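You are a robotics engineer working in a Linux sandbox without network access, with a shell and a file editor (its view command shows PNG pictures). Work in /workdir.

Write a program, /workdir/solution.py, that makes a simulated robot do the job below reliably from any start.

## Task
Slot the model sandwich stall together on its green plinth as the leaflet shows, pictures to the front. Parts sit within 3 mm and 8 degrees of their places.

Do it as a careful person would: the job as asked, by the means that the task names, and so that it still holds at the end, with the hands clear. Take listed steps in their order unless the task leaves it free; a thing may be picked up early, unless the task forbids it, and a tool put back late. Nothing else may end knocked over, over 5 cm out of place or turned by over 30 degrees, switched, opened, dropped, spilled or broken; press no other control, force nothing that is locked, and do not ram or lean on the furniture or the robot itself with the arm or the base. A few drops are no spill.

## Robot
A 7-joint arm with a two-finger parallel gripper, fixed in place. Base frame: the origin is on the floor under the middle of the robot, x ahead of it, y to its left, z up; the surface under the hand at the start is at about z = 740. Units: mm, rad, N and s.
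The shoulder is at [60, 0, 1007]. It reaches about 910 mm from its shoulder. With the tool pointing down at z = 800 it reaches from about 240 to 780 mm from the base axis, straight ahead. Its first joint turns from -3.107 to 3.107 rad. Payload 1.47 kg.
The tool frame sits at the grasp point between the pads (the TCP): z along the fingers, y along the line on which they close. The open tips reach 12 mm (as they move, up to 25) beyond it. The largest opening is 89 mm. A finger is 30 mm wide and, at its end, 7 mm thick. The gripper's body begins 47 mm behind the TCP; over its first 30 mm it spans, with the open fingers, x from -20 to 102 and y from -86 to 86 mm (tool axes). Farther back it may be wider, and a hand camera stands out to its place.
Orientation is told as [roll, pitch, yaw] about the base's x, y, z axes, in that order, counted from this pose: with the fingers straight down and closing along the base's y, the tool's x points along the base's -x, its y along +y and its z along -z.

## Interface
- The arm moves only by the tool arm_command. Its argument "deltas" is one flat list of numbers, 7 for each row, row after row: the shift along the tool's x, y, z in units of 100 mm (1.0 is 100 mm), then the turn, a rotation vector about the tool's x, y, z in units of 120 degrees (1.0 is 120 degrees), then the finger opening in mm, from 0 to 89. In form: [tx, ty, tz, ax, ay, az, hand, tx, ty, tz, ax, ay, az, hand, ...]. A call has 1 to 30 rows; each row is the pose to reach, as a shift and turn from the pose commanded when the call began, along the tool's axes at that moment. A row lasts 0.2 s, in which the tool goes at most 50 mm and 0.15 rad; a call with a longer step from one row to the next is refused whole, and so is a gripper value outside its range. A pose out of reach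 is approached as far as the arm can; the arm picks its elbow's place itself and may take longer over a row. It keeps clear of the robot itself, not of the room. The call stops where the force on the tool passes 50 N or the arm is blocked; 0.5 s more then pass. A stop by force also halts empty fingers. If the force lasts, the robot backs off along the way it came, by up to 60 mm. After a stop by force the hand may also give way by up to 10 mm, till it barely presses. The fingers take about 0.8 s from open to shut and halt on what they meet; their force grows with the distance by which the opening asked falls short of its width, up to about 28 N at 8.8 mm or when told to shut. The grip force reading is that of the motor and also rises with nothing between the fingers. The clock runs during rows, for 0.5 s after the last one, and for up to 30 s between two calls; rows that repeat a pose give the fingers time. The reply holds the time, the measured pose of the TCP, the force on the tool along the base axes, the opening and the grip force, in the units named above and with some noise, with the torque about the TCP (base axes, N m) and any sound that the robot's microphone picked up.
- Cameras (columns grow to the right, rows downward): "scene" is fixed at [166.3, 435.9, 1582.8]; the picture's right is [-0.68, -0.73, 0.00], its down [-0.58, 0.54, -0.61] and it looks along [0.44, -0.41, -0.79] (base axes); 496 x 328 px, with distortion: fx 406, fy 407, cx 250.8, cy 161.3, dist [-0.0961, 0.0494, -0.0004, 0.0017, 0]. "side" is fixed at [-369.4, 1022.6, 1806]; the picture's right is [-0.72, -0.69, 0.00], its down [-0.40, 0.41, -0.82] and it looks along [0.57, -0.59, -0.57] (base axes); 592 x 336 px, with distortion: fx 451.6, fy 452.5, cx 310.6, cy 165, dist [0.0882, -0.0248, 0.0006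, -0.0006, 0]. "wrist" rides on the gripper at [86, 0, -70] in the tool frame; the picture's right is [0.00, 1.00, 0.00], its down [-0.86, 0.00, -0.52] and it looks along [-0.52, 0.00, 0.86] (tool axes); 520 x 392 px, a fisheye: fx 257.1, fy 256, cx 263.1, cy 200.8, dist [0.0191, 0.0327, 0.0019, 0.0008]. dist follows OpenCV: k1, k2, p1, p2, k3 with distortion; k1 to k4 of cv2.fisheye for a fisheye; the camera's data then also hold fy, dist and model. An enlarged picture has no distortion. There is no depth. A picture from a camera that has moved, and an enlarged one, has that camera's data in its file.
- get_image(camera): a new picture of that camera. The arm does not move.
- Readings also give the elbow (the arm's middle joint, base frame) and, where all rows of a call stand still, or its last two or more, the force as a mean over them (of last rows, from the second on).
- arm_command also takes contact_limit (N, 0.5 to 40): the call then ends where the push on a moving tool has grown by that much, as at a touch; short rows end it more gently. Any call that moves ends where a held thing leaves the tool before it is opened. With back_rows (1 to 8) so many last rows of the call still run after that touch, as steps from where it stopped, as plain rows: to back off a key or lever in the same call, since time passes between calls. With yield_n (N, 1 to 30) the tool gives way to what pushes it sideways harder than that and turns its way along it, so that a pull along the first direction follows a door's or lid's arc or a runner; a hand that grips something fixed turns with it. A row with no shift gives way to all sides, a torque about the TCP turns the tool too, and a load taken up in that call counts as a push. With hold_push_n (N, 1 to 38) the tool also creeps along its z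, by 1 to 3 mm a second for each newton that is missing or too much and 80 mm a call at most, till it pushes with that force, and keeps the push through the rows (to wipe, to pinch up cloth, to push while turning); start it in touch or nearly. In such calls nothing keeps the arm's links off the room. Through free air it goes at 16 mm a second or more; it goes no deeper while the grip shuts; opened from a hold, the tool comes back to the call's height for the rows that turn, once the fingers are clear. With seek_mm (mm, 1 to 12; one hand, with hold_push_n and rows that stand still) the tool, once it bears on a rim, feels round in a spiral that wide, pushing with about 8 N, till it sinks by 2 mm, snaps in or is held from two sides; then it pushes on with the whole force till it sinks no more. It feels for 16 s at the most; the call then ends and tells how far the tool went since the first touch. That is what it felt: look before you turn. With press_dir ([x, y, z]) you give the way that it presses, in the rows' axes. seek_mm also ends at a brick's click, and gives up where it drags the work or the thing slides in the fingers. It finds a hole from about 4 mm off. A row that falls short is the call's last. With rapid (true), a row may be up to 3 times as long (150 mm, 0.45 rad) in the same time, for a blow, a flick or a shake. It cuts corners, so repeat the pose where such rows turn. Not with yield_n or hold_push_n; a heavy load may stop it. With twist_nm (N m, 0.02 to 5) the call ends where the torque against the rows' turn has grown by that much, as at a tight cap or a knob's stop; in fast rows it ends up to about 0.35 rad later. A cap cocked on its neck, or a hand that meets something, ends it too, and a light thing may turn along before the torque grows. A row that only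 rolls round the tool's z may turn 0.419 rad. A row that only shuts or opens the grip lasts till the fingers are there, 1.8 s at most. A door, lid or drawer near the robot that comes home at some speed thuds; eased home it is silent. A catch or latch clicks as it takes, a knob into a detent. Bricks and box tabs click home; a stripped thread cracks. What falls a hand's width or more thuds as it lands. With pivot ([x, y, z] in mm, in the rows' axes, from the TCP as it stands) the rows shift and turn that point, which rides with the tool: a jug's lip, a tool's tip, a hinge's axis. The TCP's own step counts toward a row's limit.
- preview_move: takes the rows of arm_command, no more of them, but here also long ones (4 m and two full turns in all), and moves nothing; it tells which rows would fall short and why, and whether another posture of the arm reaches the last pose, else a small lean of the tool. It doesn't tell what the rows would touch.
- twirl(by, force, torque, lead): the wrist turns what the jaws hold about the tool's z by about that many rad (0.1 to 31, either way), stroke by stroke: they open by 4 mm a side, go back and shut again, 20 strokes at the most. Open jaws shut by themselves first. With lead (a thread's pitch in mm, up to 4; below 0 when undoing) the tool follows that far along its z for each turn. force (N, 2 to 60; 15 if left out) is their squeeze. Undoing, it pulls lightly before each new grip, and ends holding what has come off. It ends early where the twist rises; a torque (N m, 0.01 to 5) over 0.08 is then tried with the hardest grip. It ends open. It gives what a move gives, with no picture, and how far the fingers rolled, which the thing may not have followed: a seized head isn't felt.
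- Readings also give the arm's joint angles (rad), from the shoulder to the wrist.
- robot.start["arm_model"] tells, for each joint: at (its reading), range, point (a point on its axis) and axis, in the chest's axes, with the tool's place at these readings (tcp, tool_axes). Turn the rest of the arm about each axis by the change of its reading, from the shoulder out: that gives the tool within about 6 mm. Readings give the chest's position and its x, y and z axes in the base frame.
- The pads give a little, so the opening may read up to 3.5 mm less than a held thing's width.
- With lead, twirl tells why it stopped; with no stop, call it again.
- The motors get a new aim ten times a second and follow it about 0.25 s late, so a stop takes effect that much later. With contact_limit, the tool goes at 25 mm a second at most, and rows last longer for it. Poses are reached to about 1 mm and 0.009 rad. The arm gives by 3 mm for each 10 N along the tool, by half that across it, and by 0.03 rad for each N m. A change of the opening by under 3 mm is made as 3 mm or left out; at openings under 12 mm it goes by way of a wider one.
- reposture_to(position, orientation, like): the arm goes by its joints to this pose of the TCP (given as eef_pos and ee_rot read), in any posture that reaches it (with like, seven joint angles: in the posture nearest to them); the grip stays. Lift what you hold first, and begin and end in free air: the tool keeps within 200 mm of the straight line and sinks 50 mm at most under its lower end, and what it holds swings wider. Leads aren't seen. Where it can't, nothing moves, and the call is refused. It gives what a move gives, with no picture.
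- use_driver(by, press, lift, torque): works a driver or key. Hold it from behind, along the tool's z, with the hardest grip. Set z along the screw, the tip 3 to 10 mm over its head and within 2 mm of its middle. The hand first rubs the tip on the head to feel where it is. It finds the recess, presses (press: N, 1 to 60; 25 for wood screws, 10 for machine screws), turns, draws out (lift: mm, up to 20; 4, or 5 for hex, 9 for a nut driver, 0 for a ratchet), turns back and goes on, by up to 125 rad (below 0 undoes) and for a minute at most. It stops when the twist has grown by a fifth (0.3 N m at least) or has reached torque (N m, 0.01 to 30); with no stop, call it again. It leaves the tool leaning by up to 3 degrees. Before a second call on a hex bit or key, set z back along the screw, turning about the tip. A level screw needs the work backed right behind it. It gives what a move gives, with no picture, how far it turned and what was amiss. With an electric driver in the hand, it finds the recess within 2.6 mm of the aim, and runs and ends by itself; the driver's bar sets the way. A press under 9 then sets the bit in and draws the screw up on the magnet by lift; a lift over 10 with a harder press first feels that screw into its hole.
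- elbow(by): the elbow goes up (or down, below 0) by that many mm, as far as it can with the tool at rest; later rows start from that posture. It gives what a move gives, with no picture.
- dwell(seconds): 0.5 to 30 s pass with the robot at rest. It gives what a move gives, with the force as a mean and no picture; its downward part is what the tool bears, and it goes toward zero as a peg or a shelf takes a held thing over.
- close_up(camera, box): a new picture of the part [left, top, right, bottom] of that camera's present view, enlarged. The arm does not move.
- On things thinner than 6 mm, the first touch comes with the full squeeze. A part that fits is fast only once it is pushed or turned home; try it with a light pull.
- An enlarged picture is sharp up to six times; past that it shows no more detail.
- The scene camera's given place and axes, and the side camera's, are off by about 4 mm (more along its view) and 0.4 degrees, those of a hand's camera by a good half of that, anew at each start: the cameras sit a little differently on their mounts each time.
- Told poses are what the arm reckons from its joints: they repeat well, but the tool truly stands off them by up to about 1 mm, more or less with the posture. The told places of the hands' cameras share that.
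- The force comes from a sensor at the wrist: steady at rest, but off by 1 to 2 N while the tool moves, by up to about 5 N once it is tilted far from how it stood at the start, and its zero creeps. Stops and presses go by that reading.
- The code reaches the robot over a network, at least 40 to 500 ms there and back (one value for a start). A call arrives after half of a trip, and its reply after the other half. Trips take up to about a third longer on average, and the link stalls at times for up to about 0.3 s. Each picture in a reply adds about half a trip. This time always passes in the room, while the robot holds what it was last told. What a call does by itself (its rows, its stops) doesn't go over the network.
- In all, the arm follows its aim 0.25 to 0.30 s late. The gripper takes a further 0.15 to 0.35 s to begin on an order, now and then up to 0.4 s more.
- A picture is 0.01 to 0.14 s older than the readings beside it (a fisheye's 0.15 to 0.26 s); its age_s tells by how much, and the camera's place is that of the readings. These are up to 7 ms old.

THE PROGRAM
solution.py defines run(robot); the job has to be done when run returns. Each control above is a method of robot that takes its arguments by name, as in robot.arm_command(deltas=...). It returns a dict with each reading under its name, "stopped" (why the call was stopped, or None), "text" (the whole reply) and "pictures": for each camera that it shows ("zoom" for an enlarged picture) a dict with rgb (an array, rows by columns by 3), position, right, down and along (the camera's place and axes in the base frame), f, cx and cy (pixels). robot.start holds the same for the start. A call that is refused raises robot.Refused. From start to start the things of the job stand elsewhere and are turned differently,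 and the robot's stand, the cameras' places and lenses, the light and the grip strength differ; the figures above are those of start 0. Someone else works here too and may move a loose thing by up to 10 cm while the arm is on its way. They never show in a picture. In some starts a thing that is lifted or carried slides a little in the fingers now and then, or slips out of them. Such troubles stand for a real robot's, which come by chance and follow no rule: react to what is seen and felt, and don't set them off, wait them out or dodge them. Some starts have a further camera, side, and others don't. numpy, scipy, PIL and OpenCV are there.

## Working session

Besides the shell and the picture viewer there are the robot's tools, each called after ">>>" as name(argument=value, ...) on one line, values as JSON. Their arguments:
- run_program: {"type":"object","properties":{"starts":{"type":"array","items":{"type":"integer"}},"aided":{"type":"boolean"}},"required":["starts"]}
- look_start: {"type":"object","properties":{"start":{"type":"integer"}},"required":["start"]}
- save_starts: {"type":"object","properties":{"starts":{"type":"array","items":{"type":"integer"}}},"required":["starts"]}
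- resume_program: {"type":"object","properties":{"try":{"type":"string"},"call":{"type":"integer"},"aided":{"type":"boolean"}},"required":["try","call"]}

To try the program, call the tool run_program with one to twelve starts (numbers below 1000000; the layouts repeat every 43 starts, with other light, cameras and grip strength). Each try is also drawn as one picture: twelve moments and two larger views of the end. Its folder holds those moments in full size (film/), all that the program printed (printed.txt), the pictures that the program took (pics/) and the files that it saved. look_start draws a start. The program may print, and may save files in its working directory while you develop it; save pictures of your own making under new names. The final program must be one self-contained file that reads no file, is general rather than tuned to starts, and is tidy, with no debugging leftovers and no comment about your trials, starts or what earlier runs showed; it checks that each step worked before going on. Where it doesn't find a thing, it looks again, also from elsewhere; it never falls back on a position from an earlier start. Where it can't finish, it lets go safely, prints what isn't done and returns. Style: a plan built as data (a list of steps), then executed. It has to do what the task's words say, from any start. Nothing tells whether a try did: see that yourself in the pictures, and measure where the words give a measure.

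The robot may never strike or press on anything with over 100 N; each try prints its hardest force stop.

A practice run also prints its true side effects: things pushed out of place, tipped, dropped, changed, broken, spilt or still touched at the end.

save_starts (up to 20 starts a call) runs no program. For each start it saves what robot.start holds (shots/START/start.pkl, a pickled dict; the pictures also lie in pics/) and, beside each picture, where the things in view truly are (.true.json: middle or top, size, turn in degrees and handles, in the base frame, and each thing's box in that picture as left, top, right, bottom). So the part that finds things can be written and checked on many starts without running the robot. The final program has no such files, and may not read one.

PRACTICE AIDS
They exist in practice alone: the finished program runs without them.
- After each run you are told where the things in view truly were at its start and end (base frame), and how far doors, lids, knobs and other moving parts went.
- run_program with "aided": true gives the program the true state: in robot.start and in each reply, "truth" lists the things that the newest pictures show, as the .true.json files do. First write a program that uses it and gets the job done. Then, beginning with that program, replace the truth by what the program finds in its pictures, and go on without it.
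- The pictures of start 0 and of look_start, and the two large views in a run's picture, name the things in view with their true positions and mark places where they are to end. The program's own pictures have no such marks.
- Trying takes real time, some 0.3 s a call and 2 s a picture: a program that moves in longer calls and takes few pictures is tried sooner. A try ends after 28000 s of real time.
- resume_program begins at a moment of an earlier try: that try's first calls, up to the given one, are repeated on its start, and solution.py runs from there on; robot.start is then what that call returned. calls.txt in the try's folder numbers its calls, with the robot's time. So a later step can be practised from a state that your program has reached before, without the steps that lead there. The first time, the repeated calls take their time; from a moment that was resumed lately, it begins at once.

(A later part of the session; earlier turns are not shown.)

```bash
cd /workdir; cat src/3_vision.py
```

```text
# ---------------------------------------------------------------- vision

def told_pose(picture):
    return frame(picture["position"], picture["right"], picture["down"], picture["along"])


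def pixels(lens, points):
    """Where points, given in a camera's frame, show in its picture."""
    x, y, z = np.moveaxis(points, -1, 0)
    if lens.get("model") == "fisheye":
        r = np.hypot(x, y) + 1e-9
        w = np.arctan2(r, z)
        scale = w * np.polyval([*lens["dist"][::-1], 1], w * w) / r
    else:
        scale = 1 / np.maximum(z, 1.0)
        if lens.get("model") == "radial":
            k1, k2 = lens["dist"][:2]
            scale = scale * np.polyval([k2, k1, 1], np.minimum((x * x + y * y) * scale**2, 1))
    return np.stack([lens["f"] * scale * x + lens["cx"],
                     lens.get("fy", lens["f"]) * scale * y + lens["cy"]], -1)


class View:
    """A picture, its camera, and how the hand stood when it was taken."""

    def __init__(self, picture, camera, hand):
        self.lens, self.camera = picture, camera
        self.hand, self.hand_shape, self.known = hand, hand.shape, {hand: hand.pose}
        self.rgb = np.ascontiguousarray(picture["rgb"], np.float32)
        self.size, self.alike = np.array(self.rgb.shape[1::-1]), None
        grain = self.rgb - cv2.GaussianBlur(self.rgb, (0, 0), 1.5)
        self.faint = 0.35 + 0.4 * np.median(abs(grain))

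    def where(self, thing):
        return thing.pose_given(self.known)

    def shape_of(self, thing):
        return self.hand_shape if thing is self.hand else thing.shape

    @property
    def eye(self):
        return self.where(self.camera)[:3, 3]

    def project(self, points):
        return pixels(self.lens, apply(inv(self.where(self.camera)), points))

    def inside(self, spots, border):
        return ((spots > border) & (spots < self.size - 1 - border)).all(-1)

    def entry(self, thing, points, grow=0.0):
        back = inv(self.where(thing))
        return self.shape_of(thing).entry(apply(back, self.eye), apply(back, points), grow)

    def hidden(self, points, owner, things):
        """Which of a thing's points lie behind itself, or behind or next to another thing."""
        return np.any([self.entry(thing, points, -0.15 if thing is owner else 1.3) < 1
                       for thing in things], axis=0)

    def logs(self):
        return np.log(cv2.GaussianBlur(self.rgb, (0, 0), 1.2) + 4)

    def sample(self, image, points):
        """The values of an image of this view's size where the points show."""
        spots = np.clip(np.rint(self.project(points)).astype(int), 0, self.size - 1)
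        return image[spots[..., 1], spots[..., 0]]

    def marks(self, thing, things, most):
        """The visible marks of a thing: their points, directions and dark sides."""
        where = self.where(thing)
        marks = self.shape_of(thing).marks(apply(inv(where), self.eye))
        points = apply(where, marks[:, :3])
        ways, darks = marks[:, 3:6] @ where[:3, :3].T, marks[:, 6:9] @ where[:3, :3].T
        spots = self.project(points)
        stride = norm(self.project(points + ways) - spots, axis=1)
        keep = self.inside(spots, 4) & (stride * marks[:, 9] > 3.5)
        keep[keep] = ~self.hidden(points[keep], thing, things)
        weight = keep * stride * np.clip(15 / marks[:, 9], 1, 1 if thing.shape.profile else 4)
        count = np.floor(np.cumsum(weight) / max(5.0, weight.sum() / most))
        keep &= np.diff(count, prepend=0) > 0
        return points[keep], ways[keep], darks[keep]

    def edges_across(self, points, ways, darks, span):
        """For each mark, the picture's edges within span pixels across it.

        Returns their offsets and strengths, and how the mark's own offset grows as it moves.
        """
        spots = self.project(points)
        tangent = unit(self.project(points + 0.1 * ways) - spots)
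        normal = tangent[:, ::-1] * (1, -1)
        growth = np.stack([((self.project(points + 0.1 * axis) - spots) * normal).sum(1) / 0.1
                           for axis in np.eye(3)], 1)
        steps = np.arange(-span - 3, span + 3.1, 0.5)
        grid = (spots[:, None, None] + steps[:, None] * normal[:, None, None]
                + np.arange(-2, 3)[:, None, None] * 1.2 * tangent[:, None, None])
        flat = grid.reshape(len(spots), -1, 2).astype(np.float32)
        colours = cv2.remap(self.rgb, flat, None, cv2.INTER_LINEAR, None, cv2.BORDER_REPLICATE)
        profile = colours.reshape(*grid.shape[:3], 3).mean(1)
        slope = 2 * gaussian_filter1d(profile, 2.2, axis=1, order=1, mode="nearest")
        grey = slope.mean(2)
        steep = np.sqrt(grey**2 + 4 * slope.var(2))
        wrong_way = grey * (growth * darks).sum(1)[:, None] > 0
        left, mid, right = steep[:, :-2], steep[:, 1:-1], steep[:, 2:]
        peak = (mid > left) & (mid >= right) & ~wrong_way[:, 1:-1] & (mid > self.faint)
        offsets = steps[1:-1] + 0.25 * (right - left) / np.maximum(2 * mid - left - right, 1e-6)
        strengths = peak * mid**2 / (mid**2 + (3 * self.faint)**2) * (1 + 0.1 * np.log1p(mid))
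        best = np.argsort(-strengths, axis=1)[:, :max(3, int(span / 3))]
        return (np.take_along_axis(offsets, best, 1), np.take_along_axis(strengths, best, 1),
                growth)


def pivot_of(thing):
    return np.zeros(3) if thing.shape is None else thing.shape.centre


def gather(views, shown, free, things, span):
    """The edges near all visible marks, and how the marks move with the free things."""
    found = []
    for view, thing in itertools.product(views, shown):
        points, ways, darks = view.marks(thing, things, 400 // len(views) ** 0.5)
        if not len(points):
            continue
        growth = view.edges_across(points, ways, darks, 1)[2]
        columns = []
        for mover, spread in free.items():
            where = view.where(mover)
            sign = int(thing.rides_on(mover)) - int(view.camera.rides_on(mover))
            lever = np.radians(np.cross(points - apply(where, pivot_of(mover)), growth))
            columns.append(sign * np.c_[growth @ where[:3, :3], lever @ where[:3, :3]] * spread)
        found.append((view, points, ways, darks, np.hstack(columns)))
    if not found:
        return None
    motion = np.vstack([f[4] for f in found])
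    span = span or int(np.clip(2.7 * np.percentile(norm(motion, axis=1), 90), 6, 110))
    edges = [view.edges_across(points, ways, darks, span) for view, points, ways, darks, _ in found]
    return np.vstack([e[0] for e in edges]), np.vstack([e[1] for e in edges]), motion, span


def matches(offsets, strengths, shifts, blur):
    """For marks shifted so, the weight of the best edge for each, and that edge's offset."""
    weights = strengths / (1 + ((offsets - shifts[..., None]) / blur) ** 2) ** 2
    best = weights.argmax(-1)
    return weights.max(-1), offsets[np.arange(len(offsets)), best]


def climb(offsets, strengths, motion, guesses, moved, blurs):
    """Improves each guess, a move in units of the spreads; returns the best of them."""
    worth = min(1.0, 60 / len(motion))
    for blur in blurs:
        weights, goals = matches(offsets, strengths, guesses @ motion.T, blur)
        pull = (weights * 4 * worth / (blur**2 + 5))[..., None] * motion
        stiffness = pull.transpose(0, 2, 1) @ motion + np.eye(len(moved))
        guesses = np.linalg.solve(stiffness, ((goals[:, None] @ pull)[:, 0] - moved)[..., None])[..., 0]
    weights = matches(offsets, strengths, guesses @ motion.T, 2.0)[0]
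    return guesses[np.argmax(worth * weights.sum(1) - 0.5 * ((guesses + moved) ** 2).sum(1))]


def likely_moves(offsets, strengths, motion, span):
    """The most promising of many random moves, and the blur that they are good to."""
    blur = max(2.0, span / 12)
    shifts = np.arange(-span, span + 1.0)
    table = matches(offsets, strengths, np.repeat(shifts[:, None], len(motion), 1), 1.5 * blur)[0]
    table[[0, -1]] = 0
    random = np.random.default_rng(0)
    guesses = random.normal(size=(4000, motion.shape[1])) * random.uniform(0.2, 1.3, (4000, 1))
    for scatter in (0.25, 0.1, 0.0):
        rows = np.clip(np.rint(guesses @ motion.T) + span, 0, 2 * span).astype(int)
        score = (table[rows, np.arange(len(motion))].sum(1) * min(1.0, 60 / len(motion))
                 - 0.5 * (guesses**2).sum(1))
        best = guesses[np.argsort(-score)[:40]]
        if not scatter:
            return np.vstack([best[:20], np.zeros(motion.shape[1])]), blur
        guesses = np.repeat(best, 50, 0)
        guesses[1::2] += scatter * random.normal(size=guesses[1::2].shape)
        guesses = np.unique(guesses, axis=0)


def fit(views, shown, free, things):
    """Moves the free things till the edges of the shown ones match the pictures.

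    free tells for each thing how far it may be off, along and about its own axes.
    Returns how well the visible marks then lie on edges, from 0 to 1.
    """
    moved = np.zeros(6 * len(free))
    for span in (None, 7, 4, 4):
        gathered = gather(views, shown, free, things, span)
        if gathered is None or len(gathered[0]) < 12:
            return 0.0
        offsets, strengths, motion, reach = gathered
        if span is None:
            guesses, blur = likely_moves(offsets, strengths, motion, reach)
            blurs = np.geomspace(1.5 * blur, 1.5, 8)
        else:
            guesses, blurs = np.zeros((1, len(moved))), np.geomspace(span / 2.5, 1.0, 5)
        step = climb(offsets, strengths, motion, guesses, moved, blurs)
        moved += step
        for (thing, spread), part in zip(free.items(), step.reshape(-1, 6)):
            pivot, change = pivot_of(thing), part * spread
            thing.local = thing.local @ pose(pivot + change[:3], change[3:]) @ pose(-pivot)
    weights = matches(offsets, strengths, motion @ step, 1.8)[0]
    return float(np.mean(weights > 0.3) + np.mean(np.minimum(weights, 1))) / 2


def edge_maps(view, slack):
    """For eight directions, how well an edge runs so within slack pixels of each place."""
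    smooth = cv2.GaussianBlur(view.rgb, (0, 0), 0.9)
    dx, dy = (cv2.Sobel(smooth, cv2.CV_32F, *order) / 8 for order in ((1, 0), (0, 1)))
    tensor = ((dx + 1j * dy) ** 2).mean(2)
    strength = abs(tensor) / (abs(tensor) + (3 * view.faint) ** 2)
    maps = [strength * np.exp(3 * (np.cos(np.angle(-tensor) - k * np.pi / 4) - 1)) for k in range(8)]
    maps = [cv2.GaussianBlur(maximum_filter(m, 2 * slack + 1), (0, 0), 0.7 * slack) for m in maps]
    return np.array(maps) - 0.6 * cv2.GaussianBlur(np.mean(maps, 0), (0, 0), 3 * slack)


def tints(view):
    """The logarithms of red and of blue over green."""
    return view.logs[..., ::2] - view.logs[..., 1:2]


def standing_out(view, size):
    """How much each pixel differs from what is round it, from 0 to 1."""
    ground = cv2.medianBlur(view.rgb.astype(np.uint8), min(255, int(2.2 * size) | 1))
    change = view.logs - np.log(ground + 4.0)
    change -= np.clip(change.mean(2, keepdims=True), -0.3, 0)
    return 1 - np.exp(-(change**2).sum(2) / 0.2**2)


def changes(view, things, earlier):
    """How much each pixel differs from what earlier views show of the same spot of the same thing.

    It is 0 to 1, or below 0 where none of them shows that spot.
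    """
    lens, (rows, columns) = view.lens, np.mgrid[1:view.size[1]:3, 1:view.size[0]:3]
    rays = np.stack([columns - lens["cx"], rows - lens["cy"], np.full(rows.shape, lens["f"])], -1)
    ends = apply(view.where(view.camera), 900 * unit(rays.reshape(-1, 3)))
    shares = np.array([view.entry(thing, ends) for thing in things])
    points, owners = view.eye + (ends - view.eye) * shares.min(0)[:, None], shares.argmin(0)
    colours, least = view.logs[rows, columns].reshape(-1, 3), np.full(len(points), np.inf)
    for old in earlier:
        moves = np.array([old.where(thing) @ inv(view.where(thing)) for thing in things])[owners]
        there = (moves[:, :3, :3] @ points[..., None])[..., 0] + moves[:, :3, 3]
        seen = old.inside(old.project(there), 1)
        seen[seen] = ~old.hidden(there[seen] + 4 * unit(old.eye - there[seen]), None, old.known)
        if seen.sum() > 500:
            change = colours[seen] - old.sample(old.logs, there[seen])
            change -= np.median(change, 0)
            change -= 0.8 * np.clip(change.mean(1, keepdims=True), -0.4, 0.4)
            least[seen] = np.minimum(least[seen], norm(change, axis=1))
    result = np.where(np.isinf(least), -1, 1 - np.exp(-(least / 0.09) ** 2))
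    sizes = np.array([thing.shape.radius for thing in things])[owners]
    result[sizes < 100] = 0.15 + 0.4 * np.maximum(result[sizes < 100], 0)
    result[(sizes > 1000) & (points[:, 2] > BENCH + 6)] = 0
    return cv2.resize(result.reshape(rows.shape), tuple(view.size), interpolation=cv2.INTER_NEAREST)


def likeness(view, thing, point, others, earlier):
    """How much each pixel is new to the picture, or else stands out, and has the thing's tint."""
    odd = standing_out(view, 2 * thing.shape.radius * view.lens["f"] / norm(point - view.eye))
    if earlier:
        changed = changes(view, others, earlier)
        odd = np.where(changed < 0, 0.7 * odd, changed)
    if thing.name not in TINTS:
        return odd
    tint = np.array(TINTS[thing.name])
    return odd * np.exp(-((tints(view) - tint) ** 2).sum(2) / (0.35 + 0.3 * norm(tint)) ** 2)


def pattern(view, thing, others):
    """How strong a pattern the near face of a plate shows, and how squarely it is seen."""
    eye = apply(inv(thing.pose), view.eye)
    points = thing.shape.centre + corners(np.arange(-50, 50.1), (0,), np.arange(-50, 50.1))
    for nudge in corners((-2.5, 2.5), (0,), (-2.5, 2.5)):
        points = points[thing.shape.distance(points + nudge) < 0]
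    points = apply(thing.pose, points + (0, 1.5 * np.sign(eye[1]), 0))
    seen = view.inside(view.project(points), 2) & ~view.hidden(points, thing, others)
    if seen.sum() < 100:
        return 0.0, 0.0
    width = 3 * view.lens["f"] / norm(eye)
    detail = view.sample(view.logs - cv2.GaussianBlur(view.logs, (0, 0), width), points[seen])
    return np.percentile(norm(detail, axis=1), 85), seen.mean() * abs(unit(eye - thing.shape.centre)[1])


def search(view, shape, rests, places, gap, most):
    """Scores and poses, that gap apart, for a shape in one of the rests at one of the places."""
    camera, alike = view.where(view.camera), view.alike
    places = places[view.inside(view.project(places), 3)]
    if not len(places):
        return []
    scale = view.lens["f"] / np.median(norm(places - view.eye, axis=1))
    maps = edge_maps(view, max(1, round(scale * max(1.5, shape.radius / 25))))

    def lookup(points):
        found = np.rint(pixels(view.lens, points)).astype(int)
        return np.clip(found, 0, view.size - 1).T[::-1]

    seen = apply(inv(camera), places).astype(np.float32)
    promise = cv2.blur(alike, (int(2 * scale * shape.radius) | 1,) * 2)[tuple(lookup(seen))]
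    keep = promise > 0.1 * min(0.3, promise.max())
    places, seen = places[keep], seen[keep]
    cells = np.unique(np.floor(places[:, :2] / 120), axis=0, return_inverse=True)[1].ravel()
    found = []
    for cell, rest in itertools.product(np.unique(cells), rests):
        here = np.flatnonzero(cells == cell)
        middle, turn = places[here].mean(0), (rest[:3, :3].T @ camera[:3, :3]).astype(np.float32)
        origins = seen[here, None] + (rest[:3, 3] @ camera[:3, :3]).astype(np.float32)
        body = alike[tuple(lookup(origins + shape.flesh[:40] @ turn))].mean(0)
        good = np.argsort(-body)[:400]
        eye = apply(inv(rest), view.eye - middle)
        marks = shape.marks(eye)
        marks = marks[::max(1, len(marks) // 160)]
        marks = marks[shape.entry(eye, marks[:, :3], -0.15) == 1]
        points = middle + apply(rest, marks[:, :3])
        ways = view.project(points + marks[:, 3:6] @ rest[:3, :3].T) - view.project(points)
        bins = np.rint(np.arctan2(ways[:, 1], ways[:, 0]) * 8 / np.pi).astype(int) % 8
        rows, columns = lookup(origins[good] + marks[:, :3].astype(np.float32) @ turn)
        score = np.average(maps[bins[:, None], rows, columns], 0, norm(ways, axis=1)) * body[good]
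        found += [(score[k], pose(places[here[good[k]]]) @ rest) for k in np.argsort(-score)[:2]]
    return distinct(shape, found, gap, most)


def distinct(shape, found, gap, most):
    """The best of the scores and poses, each that gap from the better ones."""
    best = []
    for score, where in sorted(found, key=lambda item: -item[0]):
        if len(best) < most and all(mismatch(shape, where, other) > gap for _, other in best):
            best.append((score, where))
    return best


def tumble(views, shape, point, most):
    """Scores and poses, in any attitude near the point, that cover what looks like the shape."""
    random, flesh = np.random.default_rng(0), shape.flesh - shape.centre
    gains = [cv2.GaussianBlur(view.alike, (0, 0), 3) - 0.25 for view in views]

    def score(centres, turns):
        turns = turns.as_matrix()
        points = centres[:, None] + flesh @ turns.transpose(0, 2, 1)
        total = -300 * np.maximum(point[2] - 16 - points[..., 2].min(1), 0)
        for view, gain in zip(views, gains):
            area = abs((unit(view.eye - centres)[:, None] @ turns)[:, 0] @ shape.facets.T).sum(1) / 2
            total += area * view.sample(gain, points).mean(1)
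        return total

    centres = point + random.normal((0, 0, 20), (25, 25, 15), (15000, 3))
    turns = Rotation.from_quat(random.normal(size=(15000, 4)))
    best = np.argsort(-score(centres, turns))[:100]
    for scatter in np.geomspace(8, 0.7, 14):
        steps = scatter * random.normal(size=(100, 30, 6)) * np.linspace(0, 1, 30)[:, None]
        best, steps = np.repeat(best, 30), steps.reshape(-1, 6)
        centres = centres[best] + steps[:, :3]
        turns = Rotation.from_rotvec(steps[:, 3:] * 1.3 / shape.radius) * turns[best]
        scores = score(centres, turns)
        best = scores.reshape(100, 30).argmax(1) + 30 * np.arange(100)
    found = [(scores[k], pose(centres[k], turns[k].as_rotvec(degrees=True)) @ pose(-shape.centre))
             for k in best]
    return distinct(shape, found, 12, most)


def mismatch(shape, a, b):
    """How far apart the ends of a shape are in two poses, whichever way it faces."""
    x = 0 if shape.profile else shape.radius
    points = shape.centre + corners((-x, x), (0,), (-shape.radius, shape.radius)) * 0.7
    return min(norm(apply(a, points) - apply(b @ rz(turn), points), axis=1).max() for turn in (0, 180))


def lying(shape, rests, step):
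    """The shape in those rests, turned all round, on z = 0 with its centre over the origin."""
    result = []
    for tilt, spin in rests:
        turned_so = rx(tilt) @ ry(spin)
        x, y, _ = apply(turned_so, shape.centre)
        rest = at(-x, -y, -apply(turned_so, shape.skin)[:, 2].min()) @ turned_so
        alike = shape.profile and abs(rest[2, 2]) > 0.99
        result += [rz(turn) @ rest for turn in range(0, 1 if alike else 360, step)]
    return result


def grid(centre, reach, step):
    steps = np.arange(-reach, reach + 0.1, step)
    return centre + corners(steps, steps, (0,))
```

```bash
cd /workdir; cat src/4_arm.py src/5_plan.py
```

```text
# ---------------------------------------------------------------- the arm

DOWN = ry(180)


class Chain:
    """The arm's joints, as its model tells them."""

    def __init__(self, start):
        model = start["arm_model"]
        chest = frame(start["chest position"], *start["chest axes"])
        self.zero = np.array(model["at"])
        self.points = apply(chest, model["point"])
        self.axes = unit(np.array(model["axis"]) @ chest[:3, :3].T)
        self.tool = chest @ frame(model["tcp"], *model["tool_axes"])
        self.low, self.high = (np.array(model["range"]) + (0.15, -0.15)).T
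        self.low[[3, 5]], self.high[3] = (0.6, 0.25), 2.75

    def forward(self, joints):
        """The tool's pose, and a point on each joint's axis with that axis."""
        where, points, axes = np.eye(4), [], []
        for point, axis, angle in zip(self.points, self.axes, np.degrees(joints - self.zero)):
            points.append(apply(where, point))
            axes.append(where[:3, :3] @ axis)
            joint = pose(turn=axis * angle)
            joint[:3, 3] = point - joint[:3, :3] @ point
            where = where @ joint
        return where @ self.tool, np.array(points), np.array(axes)

    def solve(self, goal, like=None):
        """Joint angles for a tool pose, or None; like the given ones, or with the elbow up."""
        heading = np.arctan2(*(goal[1::-1, 3] - self.points[0, 1::-1]))
        level = swing(goal[:3, 2], -UP) @ goal
        roll = (heading - np.arctan2(level[1, 0], level[0, 0]) + np.pi) % (2 * np.pi) - np.pi
        joints = np.array([heading, 0.4, 0, 1.5, 0, 1.2, roll]) if like is None else like
        low, high = np.minimum(self.low, joints - 0.1), np.maximum(self.high, joints + 0.1)
        if like is None:
            low, high = self.low, self.high
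        for _ in range(30):
            joints = np.clip(joints, low, high)
            tool, points, axes = self.forward(joints)
            miss = np.r_[goal[:3, 3] - tool[:3, 3], 300 * np.radians(turn_of(goal @ inv(tool)))]
            if norm(miss) < 0.2:
                return joints
            slopes = np.vstack([np.cross(axes, tool[:3, 3] - points).T, 300 * axes.T])
            slopes[:, 2] = 0
            step = np.linalg.solve(slopes.T @ slopes + 30 * np.eye(7), slopes.T @ miss)
            joints = joints + step * min(1.0, 0.5 / abs(step).max())
        return None


class Arm:
    """Moves the hand, and keeps the thing that stands for it where the hand is."""

    def __init__(self, robot):
        self.robot, self.chain = robot, Chain(robot.start)
        self.hand = Thing("hand")
        self.base = Thing("base", turned([(100, -400), (100, 150)]), pose(self.chain.points[1]))
        self.trim = np.eye(4)
        self.read(robot.start)
        self.opening = min(89.0, self.gap)
        self.lenses = robot.start["pictures"]
        self.cameras = {name: Thing(name, local=told_pose(lens))
                        for name, lens in self.lenses.items()}
        self.mount = inv(self.chain.tool) @ self.cameras["wrist"].local
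        self.cameras["wrist"] = Thing("wrist", local=self.mount, parent=self.hand)

    @property
    def pose(self):
        return self.hand.local

    def read(self, reply):
        self.told = pose(reply["eef_pos"])
        self.told[:3, :3] = Rotation.from_euler("xyz", reply["ee_rot"]).as_matrix() @ DOWN[:3, :3]
        self.hand.local = self.told @ self.trim
        self.gap = float(reply["finger_gap"])
        self.hand.shape = hand_shape(round(2 * self.gap) / 2)
        self.joints = np.array(reply["joint angles"], float)
        self.force = np.array(reply["ft_force"], float)
        self.stopped = reply["stopped"]

    def follow(self, path, rest=2, **options):
        """Runs through the poses and rests at the last; tells whether it got there."""
        path = list(path) + [path[-1]] * rest
        while path:
            back, deltas = inv(self.pose), []
            while path and len(deltas) < 7 * 30 and norm(turn_of(back @ path[0])) < 165:
                goal = path.pop(0)
                step = back @ goal
                deltas += [*step[:3, 3] / 100, *turn_of(step) / 120, self.opening]
            self.read(self.robot.arm_command(deltas=[float(d) for d in deltas], **options))
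            if self.stopped or max(np.divide(apart(self.pose, goal), (15, 4))) > 1:
                return False
        return True

    def line(self, goal, step=12.0, **options):
        """Goes straight to a pose, by that many mm a row."""
        distance, angle = apart(self.pose, goal)
        count = int(np.ceil(max(distance / step, angle / 5, 1)))
        return self.follow([between(self.pose, goal, (k + 1) / count) for k in range(count)],
                           **options)

    def shift(self, by, **options):
        return self.line(pose(by) @ self.pose, **options)

    def fingers(self, opening):
        self.opening = float(np.clip(opening, 0, 89))
        self.follow([self.pose], rest=3)

    def look(self, points, camera="wrist"):
        """An enlarged picture that takes in the points."""
        lens = self.lenses[camera]
        spots = pixels(lens, apply(inv(self.cameras[camera].pose), points))
        size = np.array(lens["rgb"].shape[1::-1])
        low, high = np.clip(spots.min(0), 0, size), np.clip(spots.max(0), 0, size)
        half = np.minimum(max(*(high - low) / 2, size[0] / 12), size / 2)
        middle = np.clip((low + high) / 2, half, size - half)
        box = [int(round(v)) for v in (*(middle - half), *(middle + half))]
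        picture = self.robot.close_up(camera=camera, box=box)["pictures"]["zoom"]
        if camera == "wrist":
            self.hand.local = told_pose(picture) @ inv(self.mount)
            self.trim = inv(self.told) @ self.hand.local
        return View(picture, self.cameras[camera], self.hand)


class Room:
    """Tells how much room the hand and its load have among things that stand still."""

    def __init__(self, things):
        self.obstacles = [(thing.shape, thing.pose) for thing in things]

    def around(self, shape, where, enough):
        least = enough
        for other, place in self.obstacles:
            there = inv(place) @ where
            if shape.distance(apply(inv(there), [other.centre]))[0] - other.radius < least:
                least = min(least, other.distance(apply(there, shape.skin)).min(),
                            shape.distance(apply(inv(there), other.skin)).min())
                if least < -1:
                    break
        return least

    def left(self, where, gap, load=None, enough=40.0):
        """The least distance to a thing, with the hand at this pose and opening."""
        least = self.around(hand_shape(round(gap)), where, enough)
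        if load is not None and least > -1:
            least = self.around(load.shape, pose(-6 * UP) @ where @ load.local, least)
        return least


def ladder(chain, where, like):
    """Heights and joint angles on the way up from a pose, drawn in as far as reach needs."""
    inward, draw, rungs = -unit(where[:3, 3] * (1, 1, 0)), 0, []
    for rise in (15, 30, 55, 80, 110, 150, 200, 260):
        for draw in range(draw, 200, 10):
            joints = chain.solve(pose(UP * rise + draw * inward) @ where, like)
            if joints is not None:
                rungs.append((where[2, 3] + rise, joints))
                break
    return rungs


def rows_through(chain, stops, room, gap, load, margin):
    """Rows along straight lines in joint space, shorter near things, or None if too near."""
    ends = [chain.forward(joints)[0] for joints in (stops[0], stops[-1])]
    tight = [min(4.0, room.left(end, gap, load)) - 1.0 for end in ends]
    rows = [ends[0]]
    for a, b in zip(stops, stops[1:]):
        share = 0.0
        pace = max(np.multiply(apart(chain.forward(a)[0], chain.forward(b)[0]), (1.2, 6)).max(),
                   300 * abs(b - a).max(), 1e-6)
        free = room.left(rows[-1], gap, load)
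        while share < 1:
            share = min(1.0, share + np.clip(1.1 * free, 7, 40) / pace)
            rows.append(chain.forward(a + share * (b - a))[0])
            free = room.left(rows[-1], gap, load)
            near = (t + margin / 70 * apart(rows[-1], end)[0] for t, end in zip(tight, ends))
            if free < min(margin, *near):
                return None
    return rows[1:]


def route(arm, goal, room, gap, load):
    """Rows that take the hand to the goal over whatever is in the way, or None."""
    joints = arm.chain.solve(goal)
    if joints is None:
        return None
    up, down = ladder(arm.chain, arm.pose, arm.joints), ladder(arm.chain, goal, joints)[::-1]
    heights = [0] + sorted(height for height, _ in up + down)
    for margin, top in itertools.product((16, 7), heights):
        stops = [arm.joints, *(rung for height, rung in up + down if height <= top), joints]
        rows = rows_through(arm.chain, stops, room, gap, load, margin)
        if rows:
            return evened([arm.pose, *rows[:-1], goal])
    return None


def evened(path):
    """The path after its first pose, with no step too long for a row."""
    rows = []
    for a, b in zip(path, path[1:]):
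        count = int(np.ceil(max(*np.divide(apart(a, b), (45, 8)), 1)))
        rows += [between(a, b, (k + 1) / count) for k in range(count)]
    return rows


# ---------------------------------------------------------------- the plan

@dataclass(frozen=True)
class Step:
    """One picture of the leaflet."""
    part: str
    onto: tuple         # the things that take it
    place: tuple        # where it ends, in the plinth's frame
    turns: tuple        # the ways it may face
    depth: float        # how far it slides in
    aside: tuple        # where it waits for a look at both halves of the joint
    holds: tuple        # where the pads may take it: (x, z, width), the best first
    play: tuple = (1.5, 0.3)    # how far off along its x and y it still goes in


ANY = tuple(range(0, 360, 15))
PLAN = [
    Step("back wall", ("plinth",), (-40, 45, 0), (0,), 10, (0, -9),
         ((0, 60, 3), (15, 60, 3), (-15, 60, 3))),
    Step("left wall", ("plinth",), (-86.5, 21.5, 0), (-90, 90), 10, (-13, -4), ((0, 63, 3),)),
    Step("right wall", ("plinth",), (6.5, 21.5, 0), (90, -90), 10, (13, -4), ((0, 63, 3),)),
    Step("dotted panel", ("plinth",), (-40, -2, 0), (0,), 10, (0, -10),
         ((0, 24, 3), (0, 28, 3), (0, 32, 3))),
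    Step("counter", ("dotted panel",), (-40, -2, 32), (0,), 6, (0, -24), ((0, 5, 24),)),
    Step("roof", ("left wall", "right wall"), (-40, 17.5, 74), (0,), 6, (0, -45),
         ((0, 13, 13), (0, 14.3, 13)), (0.6, 1.5)),
    Step("sign", ("roof",), (-40, 17.5, 87.5), (0,), 10, (0, -10), ((0, 20, 3),)),
    Step("dark tree", ("plinth",), (66, 28, 0), (0,), 10, (0, -9), ((0, 44, 3), (0, 52, 3))),
    Step("pale tree", ("dark tree",), (66, 28, 0), (90, -90), 72, (0, -14),
         ((20.5, 50, 3), (-20.5, 50, 3)), (0.5, 0.8)),
    Step("table", ("plinth",), (58, -31, 0), ANY, 10, (0, -26),
         ((0, 23, 34), (0, 1.5, 22)), (1.0, 1.0)),
    Step("parasol", ("table",), (58, -31, 7), ANY, 20, (0, -12), ((0, 56, 46),), (1.5, 1.5)),
    Step("chalkboard", ("plinth",), (-78, -42, 0), (0,), 10, (0, -9),
         ((0, 30, 3), (-4, 39, 3))),
]

# The height on each thing at which it takes another part.
MOUTHS = {"plinth": 0, "dotted panel": 38, "left wall": 80, "right wall": 80, "roof": 13.5,
          "dark tree": 50, "table": 27}
```

```bash
cd /workdir; sed -n 1,360p src/6_job.py
```

```text
# ---------------------------------------------------------------- looking

AHEAD = np.array([550.0, 60.0, BENCH])
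VANTAGES = corners((390, 620), (-400, -150, 100, 350), (BENCH,))


def surround(thing, margin):
    """Points that take in a thing with a margin round it."""
    points = apply(thing.pose, np.vstack(thing.shape.solids))
    return (points[:, None] + margin * np.vstack([np.eye(3), -np.eye(3)])).reshape(-1, 3)


def viewpoint(point, yaw, lean, distance):
    """The hand's pose from which its camera sees the point from that side, clear of the fingers."""
    ahead = np.array([86, 0, -70]) + distance * np.array([-0.26, 0, 0.966])
    return pose(point) @ rz(yaw) @ ry(-lean) @ DOWN @ pose(-ahead)


def upright(where):
    result = swing(where[:3, 2], UP) @ where
    result[:3, 3] = where[:3, 3]
    return result


class Workplace:
    """Keeps track of where the things are, and takes the hand about among them."""

    def __init__(self, robot):
        self.arm = Arm(robot)
        self.hand, self.wrist = self.arm.hand, self.arm.cameras["wrist"]
        self.things = {name: Thing(name, shape) for name, shape in SHAPES.items()}
        self.board, self.plinth = self.things["board"], self.things["plinth"]
        self.surroundings = Thing("surroundings", SURROUNDINGS, np.eye(4), self.board)
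        self.lost, self.clutter, self.earlier, self.held = set(), [], [], None

    def present(self):
        return [thing for thing in self.things.values()
                if thing.local is not None and thing not in self.lost]

    def room(self, without=None, clutter=True):
        standing = [thing for thing in self.things.values() if thing.local is not None
                    and thing not in (self.held, without) and thing not in self.lost - {self.plinth}]
        if self.board.local is not None:
            standing.append(self.surroundings)
        return Room([self.arm.base, *standing, *self.clutter * clutter])

    def floor_at(self, points):
        """The points, each put down on what a thing would lie on there."""
        points = np.array(points, float)
        points[:, 2] = BENCH + 16 if self.board.local is None else self.board.pose[2, 3] - 16
        for thing in (self.board, self.plinth):
            if thing in self.present():
                flat = apply(inv(thing.pose), points) * (1, 1, 0)
                points[thing.shape.distance(flat - UP) < 0, 2] = thing.pose[2, 3]
        return points

    def way_to(self, goal, opening=None):
        gap = max(self.arm.gap, opening or 0)
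        return (route(self.arm, goal, self.room(), gap, self.held)
                or self.clutter and route(self.arm, goal, self.room(clutter=False), gap, self.held))

    def travel(self, goal, opening=None):
        """Takes the hand to the goal; tells whether there was a way."""
        arm = self.arm
        for again in range(3):
            rows = self.way_to(goal, opening)
            if not rows:
                return False
            arm.opening = arm.opening if opening is None else opening
            if not arm.follow(rows):
                if arm.stopped:
                    raise Trouble(f"the arm stopped on its way ({arm.stopped})")
                return False
            distance, angle = apart(arm.pose, goal)
            if distance < 3 + again and angle < 1.5 + again:
                return True
        return False

    def go_and_see(self, point, distance, yaws=(-90, 90, 180), slant=0):
        """Takes the camera to where it sees the point, from the first side that it can."""
        room = self.room()
        for (far, lean), yaw in itertools.product(((0, slant), (0, 0), (60, 0), (0, 20), (60, 30)), yaws):
            goal = viewpoint(point, yaw, lean, distance + far)
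            if room.left(goal, self.arm.gap, self.held) > 12 and self.travel(goal):
                return True
        return False

    def fit(self, views, shown, free):
        return fit(views, shown, free, list(dict.fromkeys([self.hand, *self.present(), *shown])))

    def best_fit(self, views, thing, guesses, spread, weigh=lambda views, thing: 1.0):
        """Fits a thing from each guess at its local pose, keeps the best and tells its quality."""
        tried = [(0.0, thing.local)]
        for thing.local in guesses:
            quality = self.fit(views, [thing], {thing: spread})
            tried.append((quality * weigh(views, thing), thing.local))
        quality, thing.local = max(tried, key=lambda item: item[0])
        return quality

    def overview(self, points):
        """The scene camera's view of the points, and how well it could be aligned on the plinth."""
        view = self.arm.look(points, "scene")
        before = view.camera.local
        quality = self.fit([view], [self.plinth], {view.camera: (1, 1, 0.5, 0, 0, 0.05)})
        if quality < 0.6:
            view.camera.local = before
        return view, quality

    def survey(self):
        """Finds the plinth, the board and the parts that may have rolled off it."""
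        arm, plinth, board = self.arm, self.plinth, self.board
        self.find(plinth)
        board.put(plinth.pose @ inv(at(*HOLDERS["plinth"])))
        parts = [thing for thing in self.things.values() if thing not in (board, plinth)]
        for part in parts:
            part.put(board.pose @ at(*HOLDERS[part.name]), board)
        plinth_views = self.calibrate()
        board.put(plinth.pose @ inv(at(*HOLDERS["plinth"])))
        views = []
        for point in apply(board.pose, [(-150, 0, 0), (150, 0, 0)]):
            if self.go_and_see(point, 330):
                views.append(arm.look(grid(point, 200, 200)))
        self.fit(views, [board], {board: (25, 25, 0, 0, 0, 5)})
        if self.fit(views, [board], {board: (2, 2, 0, 0, 0, 0.4)}) < 0.5:
            raise Trouble("the parts board was not found")
        scene = arm.look(surround(board, 20), "scene")
        for reach in (4, 1):
            self.fit([scene], self.present(), {scene.camera: reach * np.repeat((1, 0.1), 3)})
        loose = [part for part in parts if part.shape.profile]
        self.lost |= {part for part in loose if not self.confirm(part)}
        for part in loose:
            if part in self.lost:
                self.find(part)
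        self.earlier = plinth_views + views
        for view in self.earlier:
            view.known |= {thing: thing.pose for thing in [*self.present(), self.surroundings]}

    def calibrate(self):
        """Feels how high the plinth is, then sees it from three sides to learn how the camera sits."""
        arm, plinth = self.arm, self.plinth
        if (not self.travel(plinth.pose @ at(30, 0, tip_of(0) + 18) @ DOWN, 0)
                or arm.shift(-32 * UP, step=2.5, contact_limit=2.5)):
            raise Trouble("the fingers did not meet the plinth")
        plinth.local[2, 3] = arm.pose[2, 3] - tip_of(0)
        arm.shift(20 * UP)
        views = [arm.look(surround(plinth, 12)) for yaw in (-90, 180, 90)
                 if self.go_and_see(plinth.pose[:3, 3], 230, (yaw,))]
        for _ in range(2 * (len(views) > 1)):
            spots, terms = [], []
            for view in views:
                self.fit([view], [plinth], {plinth: (4, 4, 0, 0, 0, 1), self.wrist: (0, 0, 2, 0, 0, 0)})
                spots += list(plinth.local[:2, 3])
                terms += list(np.c_[np.eye(2), -view.where(self.hand)[:2, :2]])
            plinth.local[:2, 3], shift = np.linalg.lstsq(terms, spots, rcond=None)[0].reshape(2, 2)
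            self.wrist.local = at(*shift, 0) @ self.wrist.local
        free = {plinth: (1, 1, 0, 0, 0, 0.5), self.wrist: (1.5, 1.5, 1.5, 0.25, 0.25, 0.25)}
        if len(views) < 2 or min(self.fit(views, [plinth], free) for _ in range(2)) < 0.8:
            self.wrist.local = arm.mount
            raise Trouble("the plinth did not stay where it was seen")
        return views

    def confirm(self, part, yaws=(-90, 90, 180)):
        """Whether a close look shows the part where it is thought to be."""
        return (self.go_and_see(part.centre, 200, yaws)
                and self.refit([self.arm.look(surround(part, 10))], part) > 0.55)

    def refit(self, views, part):
        """Measures anew a part that stands where it was."""
        spread = (1.5, 1.5, 0.5, 1.5, 1.5, 0) if part.shape.profile else (1, 1, 0.2, 0.8, 0.2, 0.5)
        before = part.local
        quality = self.fit(views, [part], {part: spread})
        if quality < 0.55:
            part.local = before
        return quality

    def others(self, thing):
        """All else that pictures may show."""
        things = [other for other in self.present() if not other.rides_on(thing)]
        return things + [self.hand] + [self.surroundings] * (self.board.local is not None)

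    def look_for(self, thing, point, reach):
        """A view round the point that tells for each pixel how much it looks like the thing."""
        view = self.arm.look(grid(point, reach, reach))
        earlier = self.earlier * (thing is not self.plinth)
        view.alike = likeness(view, thing, point, self.others(thing), earlier)
        return view

    def candidates(self, view, thing, places, gap, most):
        """Scores and poses of the thing at those of the places that the view shows."""
        places = places[norm(places[:, :2], axis=1) > 260]
        places = places[~view.hidden(places + 6 * UP, None, self.others(thing))]
        rests = lying(thing.shape, RESTS[thing.name], 15 if thing.shape.profile else 6)
        return search(view, thing.shape, rests, places, gap, most)

    def leads(self, view, thing, point, last):
        """The spots round the point at which the view may show the thing, the likeliest first."""
        places = self.floor_at(grid(point, 280, max(4, thing.shape.radius / 20)))
        found = self.candidates(view, thing, places, 2 * thing.shape.radius, 6)
        found = [(score, apply(guess, thing.shape.centre)) for score, guess in found if score > 0.06]
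        found.sort(key=lambda item: -item[0] / (200**2 + norm(item[1] - last) ** 2))
        return [centre for _, centre in found]

    def find(self, thing, guesses=()):
        """Looks for a thing: at the guesses, round where it last was, then ever farther off."""
        last = AHEAD if thing.local is None else thing.centre
        self.lost.add(thing)
        for guess in guesses:
            point = apply(guess, thing.shape.centre)
            if norm((point - last)[:2]) < 70 and self.examine(thing, point, guess):
                return
        points = self.floor_at([last, last, *sorted(VANTAGES, key=lambda p: norm(p - last))])
        for point, yaws in zip(points, itertools.cycle([(-90, 90, 180), (180, 90, -90)])):
            if not self.go_and_see(point, 330, yaws):
                continue
            leads = self.leads(self.look_for(thing, point, 180), thing, point, last)
            if any(self.examine(thing, lead) for lead in leads[:3]):
                return
        raise Trouble(f"the {thing.name} was not found")

    def examine(self, thing, point, guess=None):
        """Whether close looks from several sides show the thing near the point; it is then put there."""
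        reach, views, before = thing.shape.radius + 35, [], (thing.local, thing.parent)
        places = self.floor_at(grid(point, 36, max(2.4, thing.shape.radius / 35)))
        spread = (3, 3, 3, 5, 5, 5) if guess is None else (1.5, 1.5, 2, 2, 2, 2)
        if thing is self.plinth:
            spread = (4, 4, 10 * (self.board.local is None), 0, 0, 3)

        def look_from(*sides):
            for yaws in sides:
                if self.go_and_see(point, 170 + 0.8 * reach, yaws, 12):
                    views.append(self.look_for(thing, point, reach))

        def matches_one_of(found, enough):
            guesses = [where for _, where in found]
            return len(views) and self.best_fit(views, thing, guesses, spread, self.credence) > enough

        thing.put(guess)
        look_from(*[(-90, 90), (180, 135, -135)][:1 if self.board.local is None else 2])
        if guess is not None:
            there = matches_one_of([(1, guess)], 0.68)
        else:
            there = matches_one_of([found for view in views for found in self.candidates(
                view, thing, places, 12, 4)], 0.68 if thing is self.plinth else 0.8)
            if not there and thing is not self.plinth and any(view.alike.mean() > 0.01 for view in views):
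                look_from((90, 45, -45))
                there = matches_one_of([(1, thing.local)] * (thing.local is not None)
                                       + tumble(views, thing.shape, point, 8), 0.66)
        if not there:
            thing.local, thing.parent = before
            return False
        self.lost.remove(thing)
        if thing.name in EDGE_HOLDS and guess is None:
            self.tell_face(views, thing)
        self.note_clutter(thing)
        return True

    def credence(self, views, thing):
        """From 0 to 1, how far the thing's pose covers pixels that look like it."""
        points, values = apply(thing.pose, thing.shape.flesh), []
        for view in views:
            seen = view.inside(view.project(points), 1) & ~view.hidden(points, None, self.others(thing))
            values += list(view.sample(view.alike, points[seen]))
        return min(1.0, np.mean(values) / 0.3) if len(values) > len(points) / 2 else 0.0

    def tell_face(self, views, part):
        """Takes the face of a plate that shows for its back if it is plain, else for its front."""
        strength, _, view = max(((*pattern(view, part, self.others(part)), view) for view in views),
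                                key=lambda item: item[1])
        if (apply(inv(part.pose), view.eye)[1] > 0) != (strength < 0.08):
            part.local = part.local @ rz(180)

    def note_clutter(self, part):
        """Takes what is coloured on the bench round the part for something to keep off."""
        if part is self.plinth or part.centre[2] > self.board.pose[2, 3] + 25:
            return
        view = self.arm.look(grid(part.centre, 150, 150))
        points = self.floor_at(grid(part.centre, 200, 5))
        seen = view.inside(view.project(points + 10 * UP), 1) & (points[:, 2] < self.board.pose[2, 3] - 8)
        seen &= ~view.hidden(points + 10 * UP, None, [self.hand, self.surroundings, part, *self.present()])
        if seen.sum() < 500:
            return
        tint = view.sample(tints(view), points[seen] + 10 * UP)
        seen[seen] = norm(tint - np.median(tint, 0), axis=1) > 0.3
        mask = cv2.morphologyEx(seen.reshape(81, 81).astype(np.uint8), cv2.MORPH_OPEN, np.ones((4, 4)))
        count, labels = cv2.connectedComponents(mask)
        for label in range(1, count):
            foot = points[labels.ravel() == label]
            foot = foot[ConvexHull(foot[:, :2]).vertices]
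            top = (3 * foot + foot.mean(0)) / 4 + 55 * UP
            heap = Thing("clutter", Shape([np.vstack([foot, foot + 25 * UP, top])]), np.eye(4))
            self.clutter = [old for old in self.clutter if norm(old.centre - heap.centre) > 20] + [heap]


# ---------------------------------------------------------------- holding

@dataclass
class Grip:
    """Where the hand is in the frame of the part that it holds, and how wide that is.

    A grip by a plate's edges tells the pose in which the fingertips are 3 mm off its near face.
    """
    hand: np.ndarray
    width: float
    cost: float
    by_edges: bool = False

    @property
    def opening(self):
        return self.width + (10 if self.width < 10 else 12)

    @property
    def sunk(self):
        """The hand's pose with the fingertips all the way down."""
        return at(0, 6 * np.sign(self.hand[1, 2]) * self.by_edges, 0) @ self.hand


def face_grips(holds, tilts, insets, cost):
    for (rank, (x, z, width)), tilt, inset, flip in itertools.product(holds, tilts, insets, (0, 180)):
        hand = at(x, 0, z) @ ry(tilt) @ rz(flip) @ DOWN @ at(0, 0, inset - tip_of(width))
        yield Grip(hand, width, cost + 12 * rank - 3 * inset)


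def edge_grips(holds):
    leans = (0, 25, -25, 38, -38, 45, -45, 52, -52)
    for (rank, (x, z, angle, width)), lean, face, flip in itertools.product(
            enumerate(holds), leans, (0, 180), (90, 270)):
        for side in {x, -x}:
            hand = at(side, 0, z) @ ry(angle) @ rx(face) @ at(0, -4.5, 0) @ rx(lean - 90) @ rz(flip)
            corner = 13.5 * np.sign(round(hand[1, 0] * hand[1, 2], 3))
            yield Grip(hand @ at(-corner, 0, -tip_of(width)), width, 40 + 8 * rank, True)


def rim_holds(shape):
    """Places just inside the rim of a plate, all round it."""
    for angle in np.radians(range(0, 360, 45)):
        line = shape.centre + np.outer(np.arange(70), (np.cos(angle), 0, np.sin(angle)))
        inside = np.flatnonzero(shape.distance(line) < -1.4)
        if len(inside) and inside[-1] > 12:
            yield line[inside[-1] - 9, 0], line[inside[-1] - 9, 2], 3


@functools.lru_cache(maxsize=None)
def grips_for(step):
    """The ways to hold a part. It costs extra if the camera would look down on the parasol."""
    shape = SHAPES[step.part]
    if shape.profile:
        grips = list(face_grips(enumerate(step.holds), range(0, 181, 10), (11, 8, 5.5), 0))
    else:
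        grips = list(face_grips(enumerate(step.holds), [*range(-50, 51, 5), -90, 90], (8,), 0))
    if step.part in EDGE_HOLDS:
        grips += face_grips([(0, hold) for hold in rim_holds(shape)], range(0, 360, 15), (8,), 45)
        grips += edge_grips(EDGE_HOLDS[step.part])
    for grip in grips:
        if step.part == "parasol" and grip.hand[1, 1] > 0:
            grip.cost += 0.5 * angle_between(grip.hand[:3, 2], -UP)
    alone = Room([Thing(step.part, shape, np.eye(4))])
    return [grip for grip in grips if alone.left(grip.sunk, grip.opening, enough=3) > 1.5]
```

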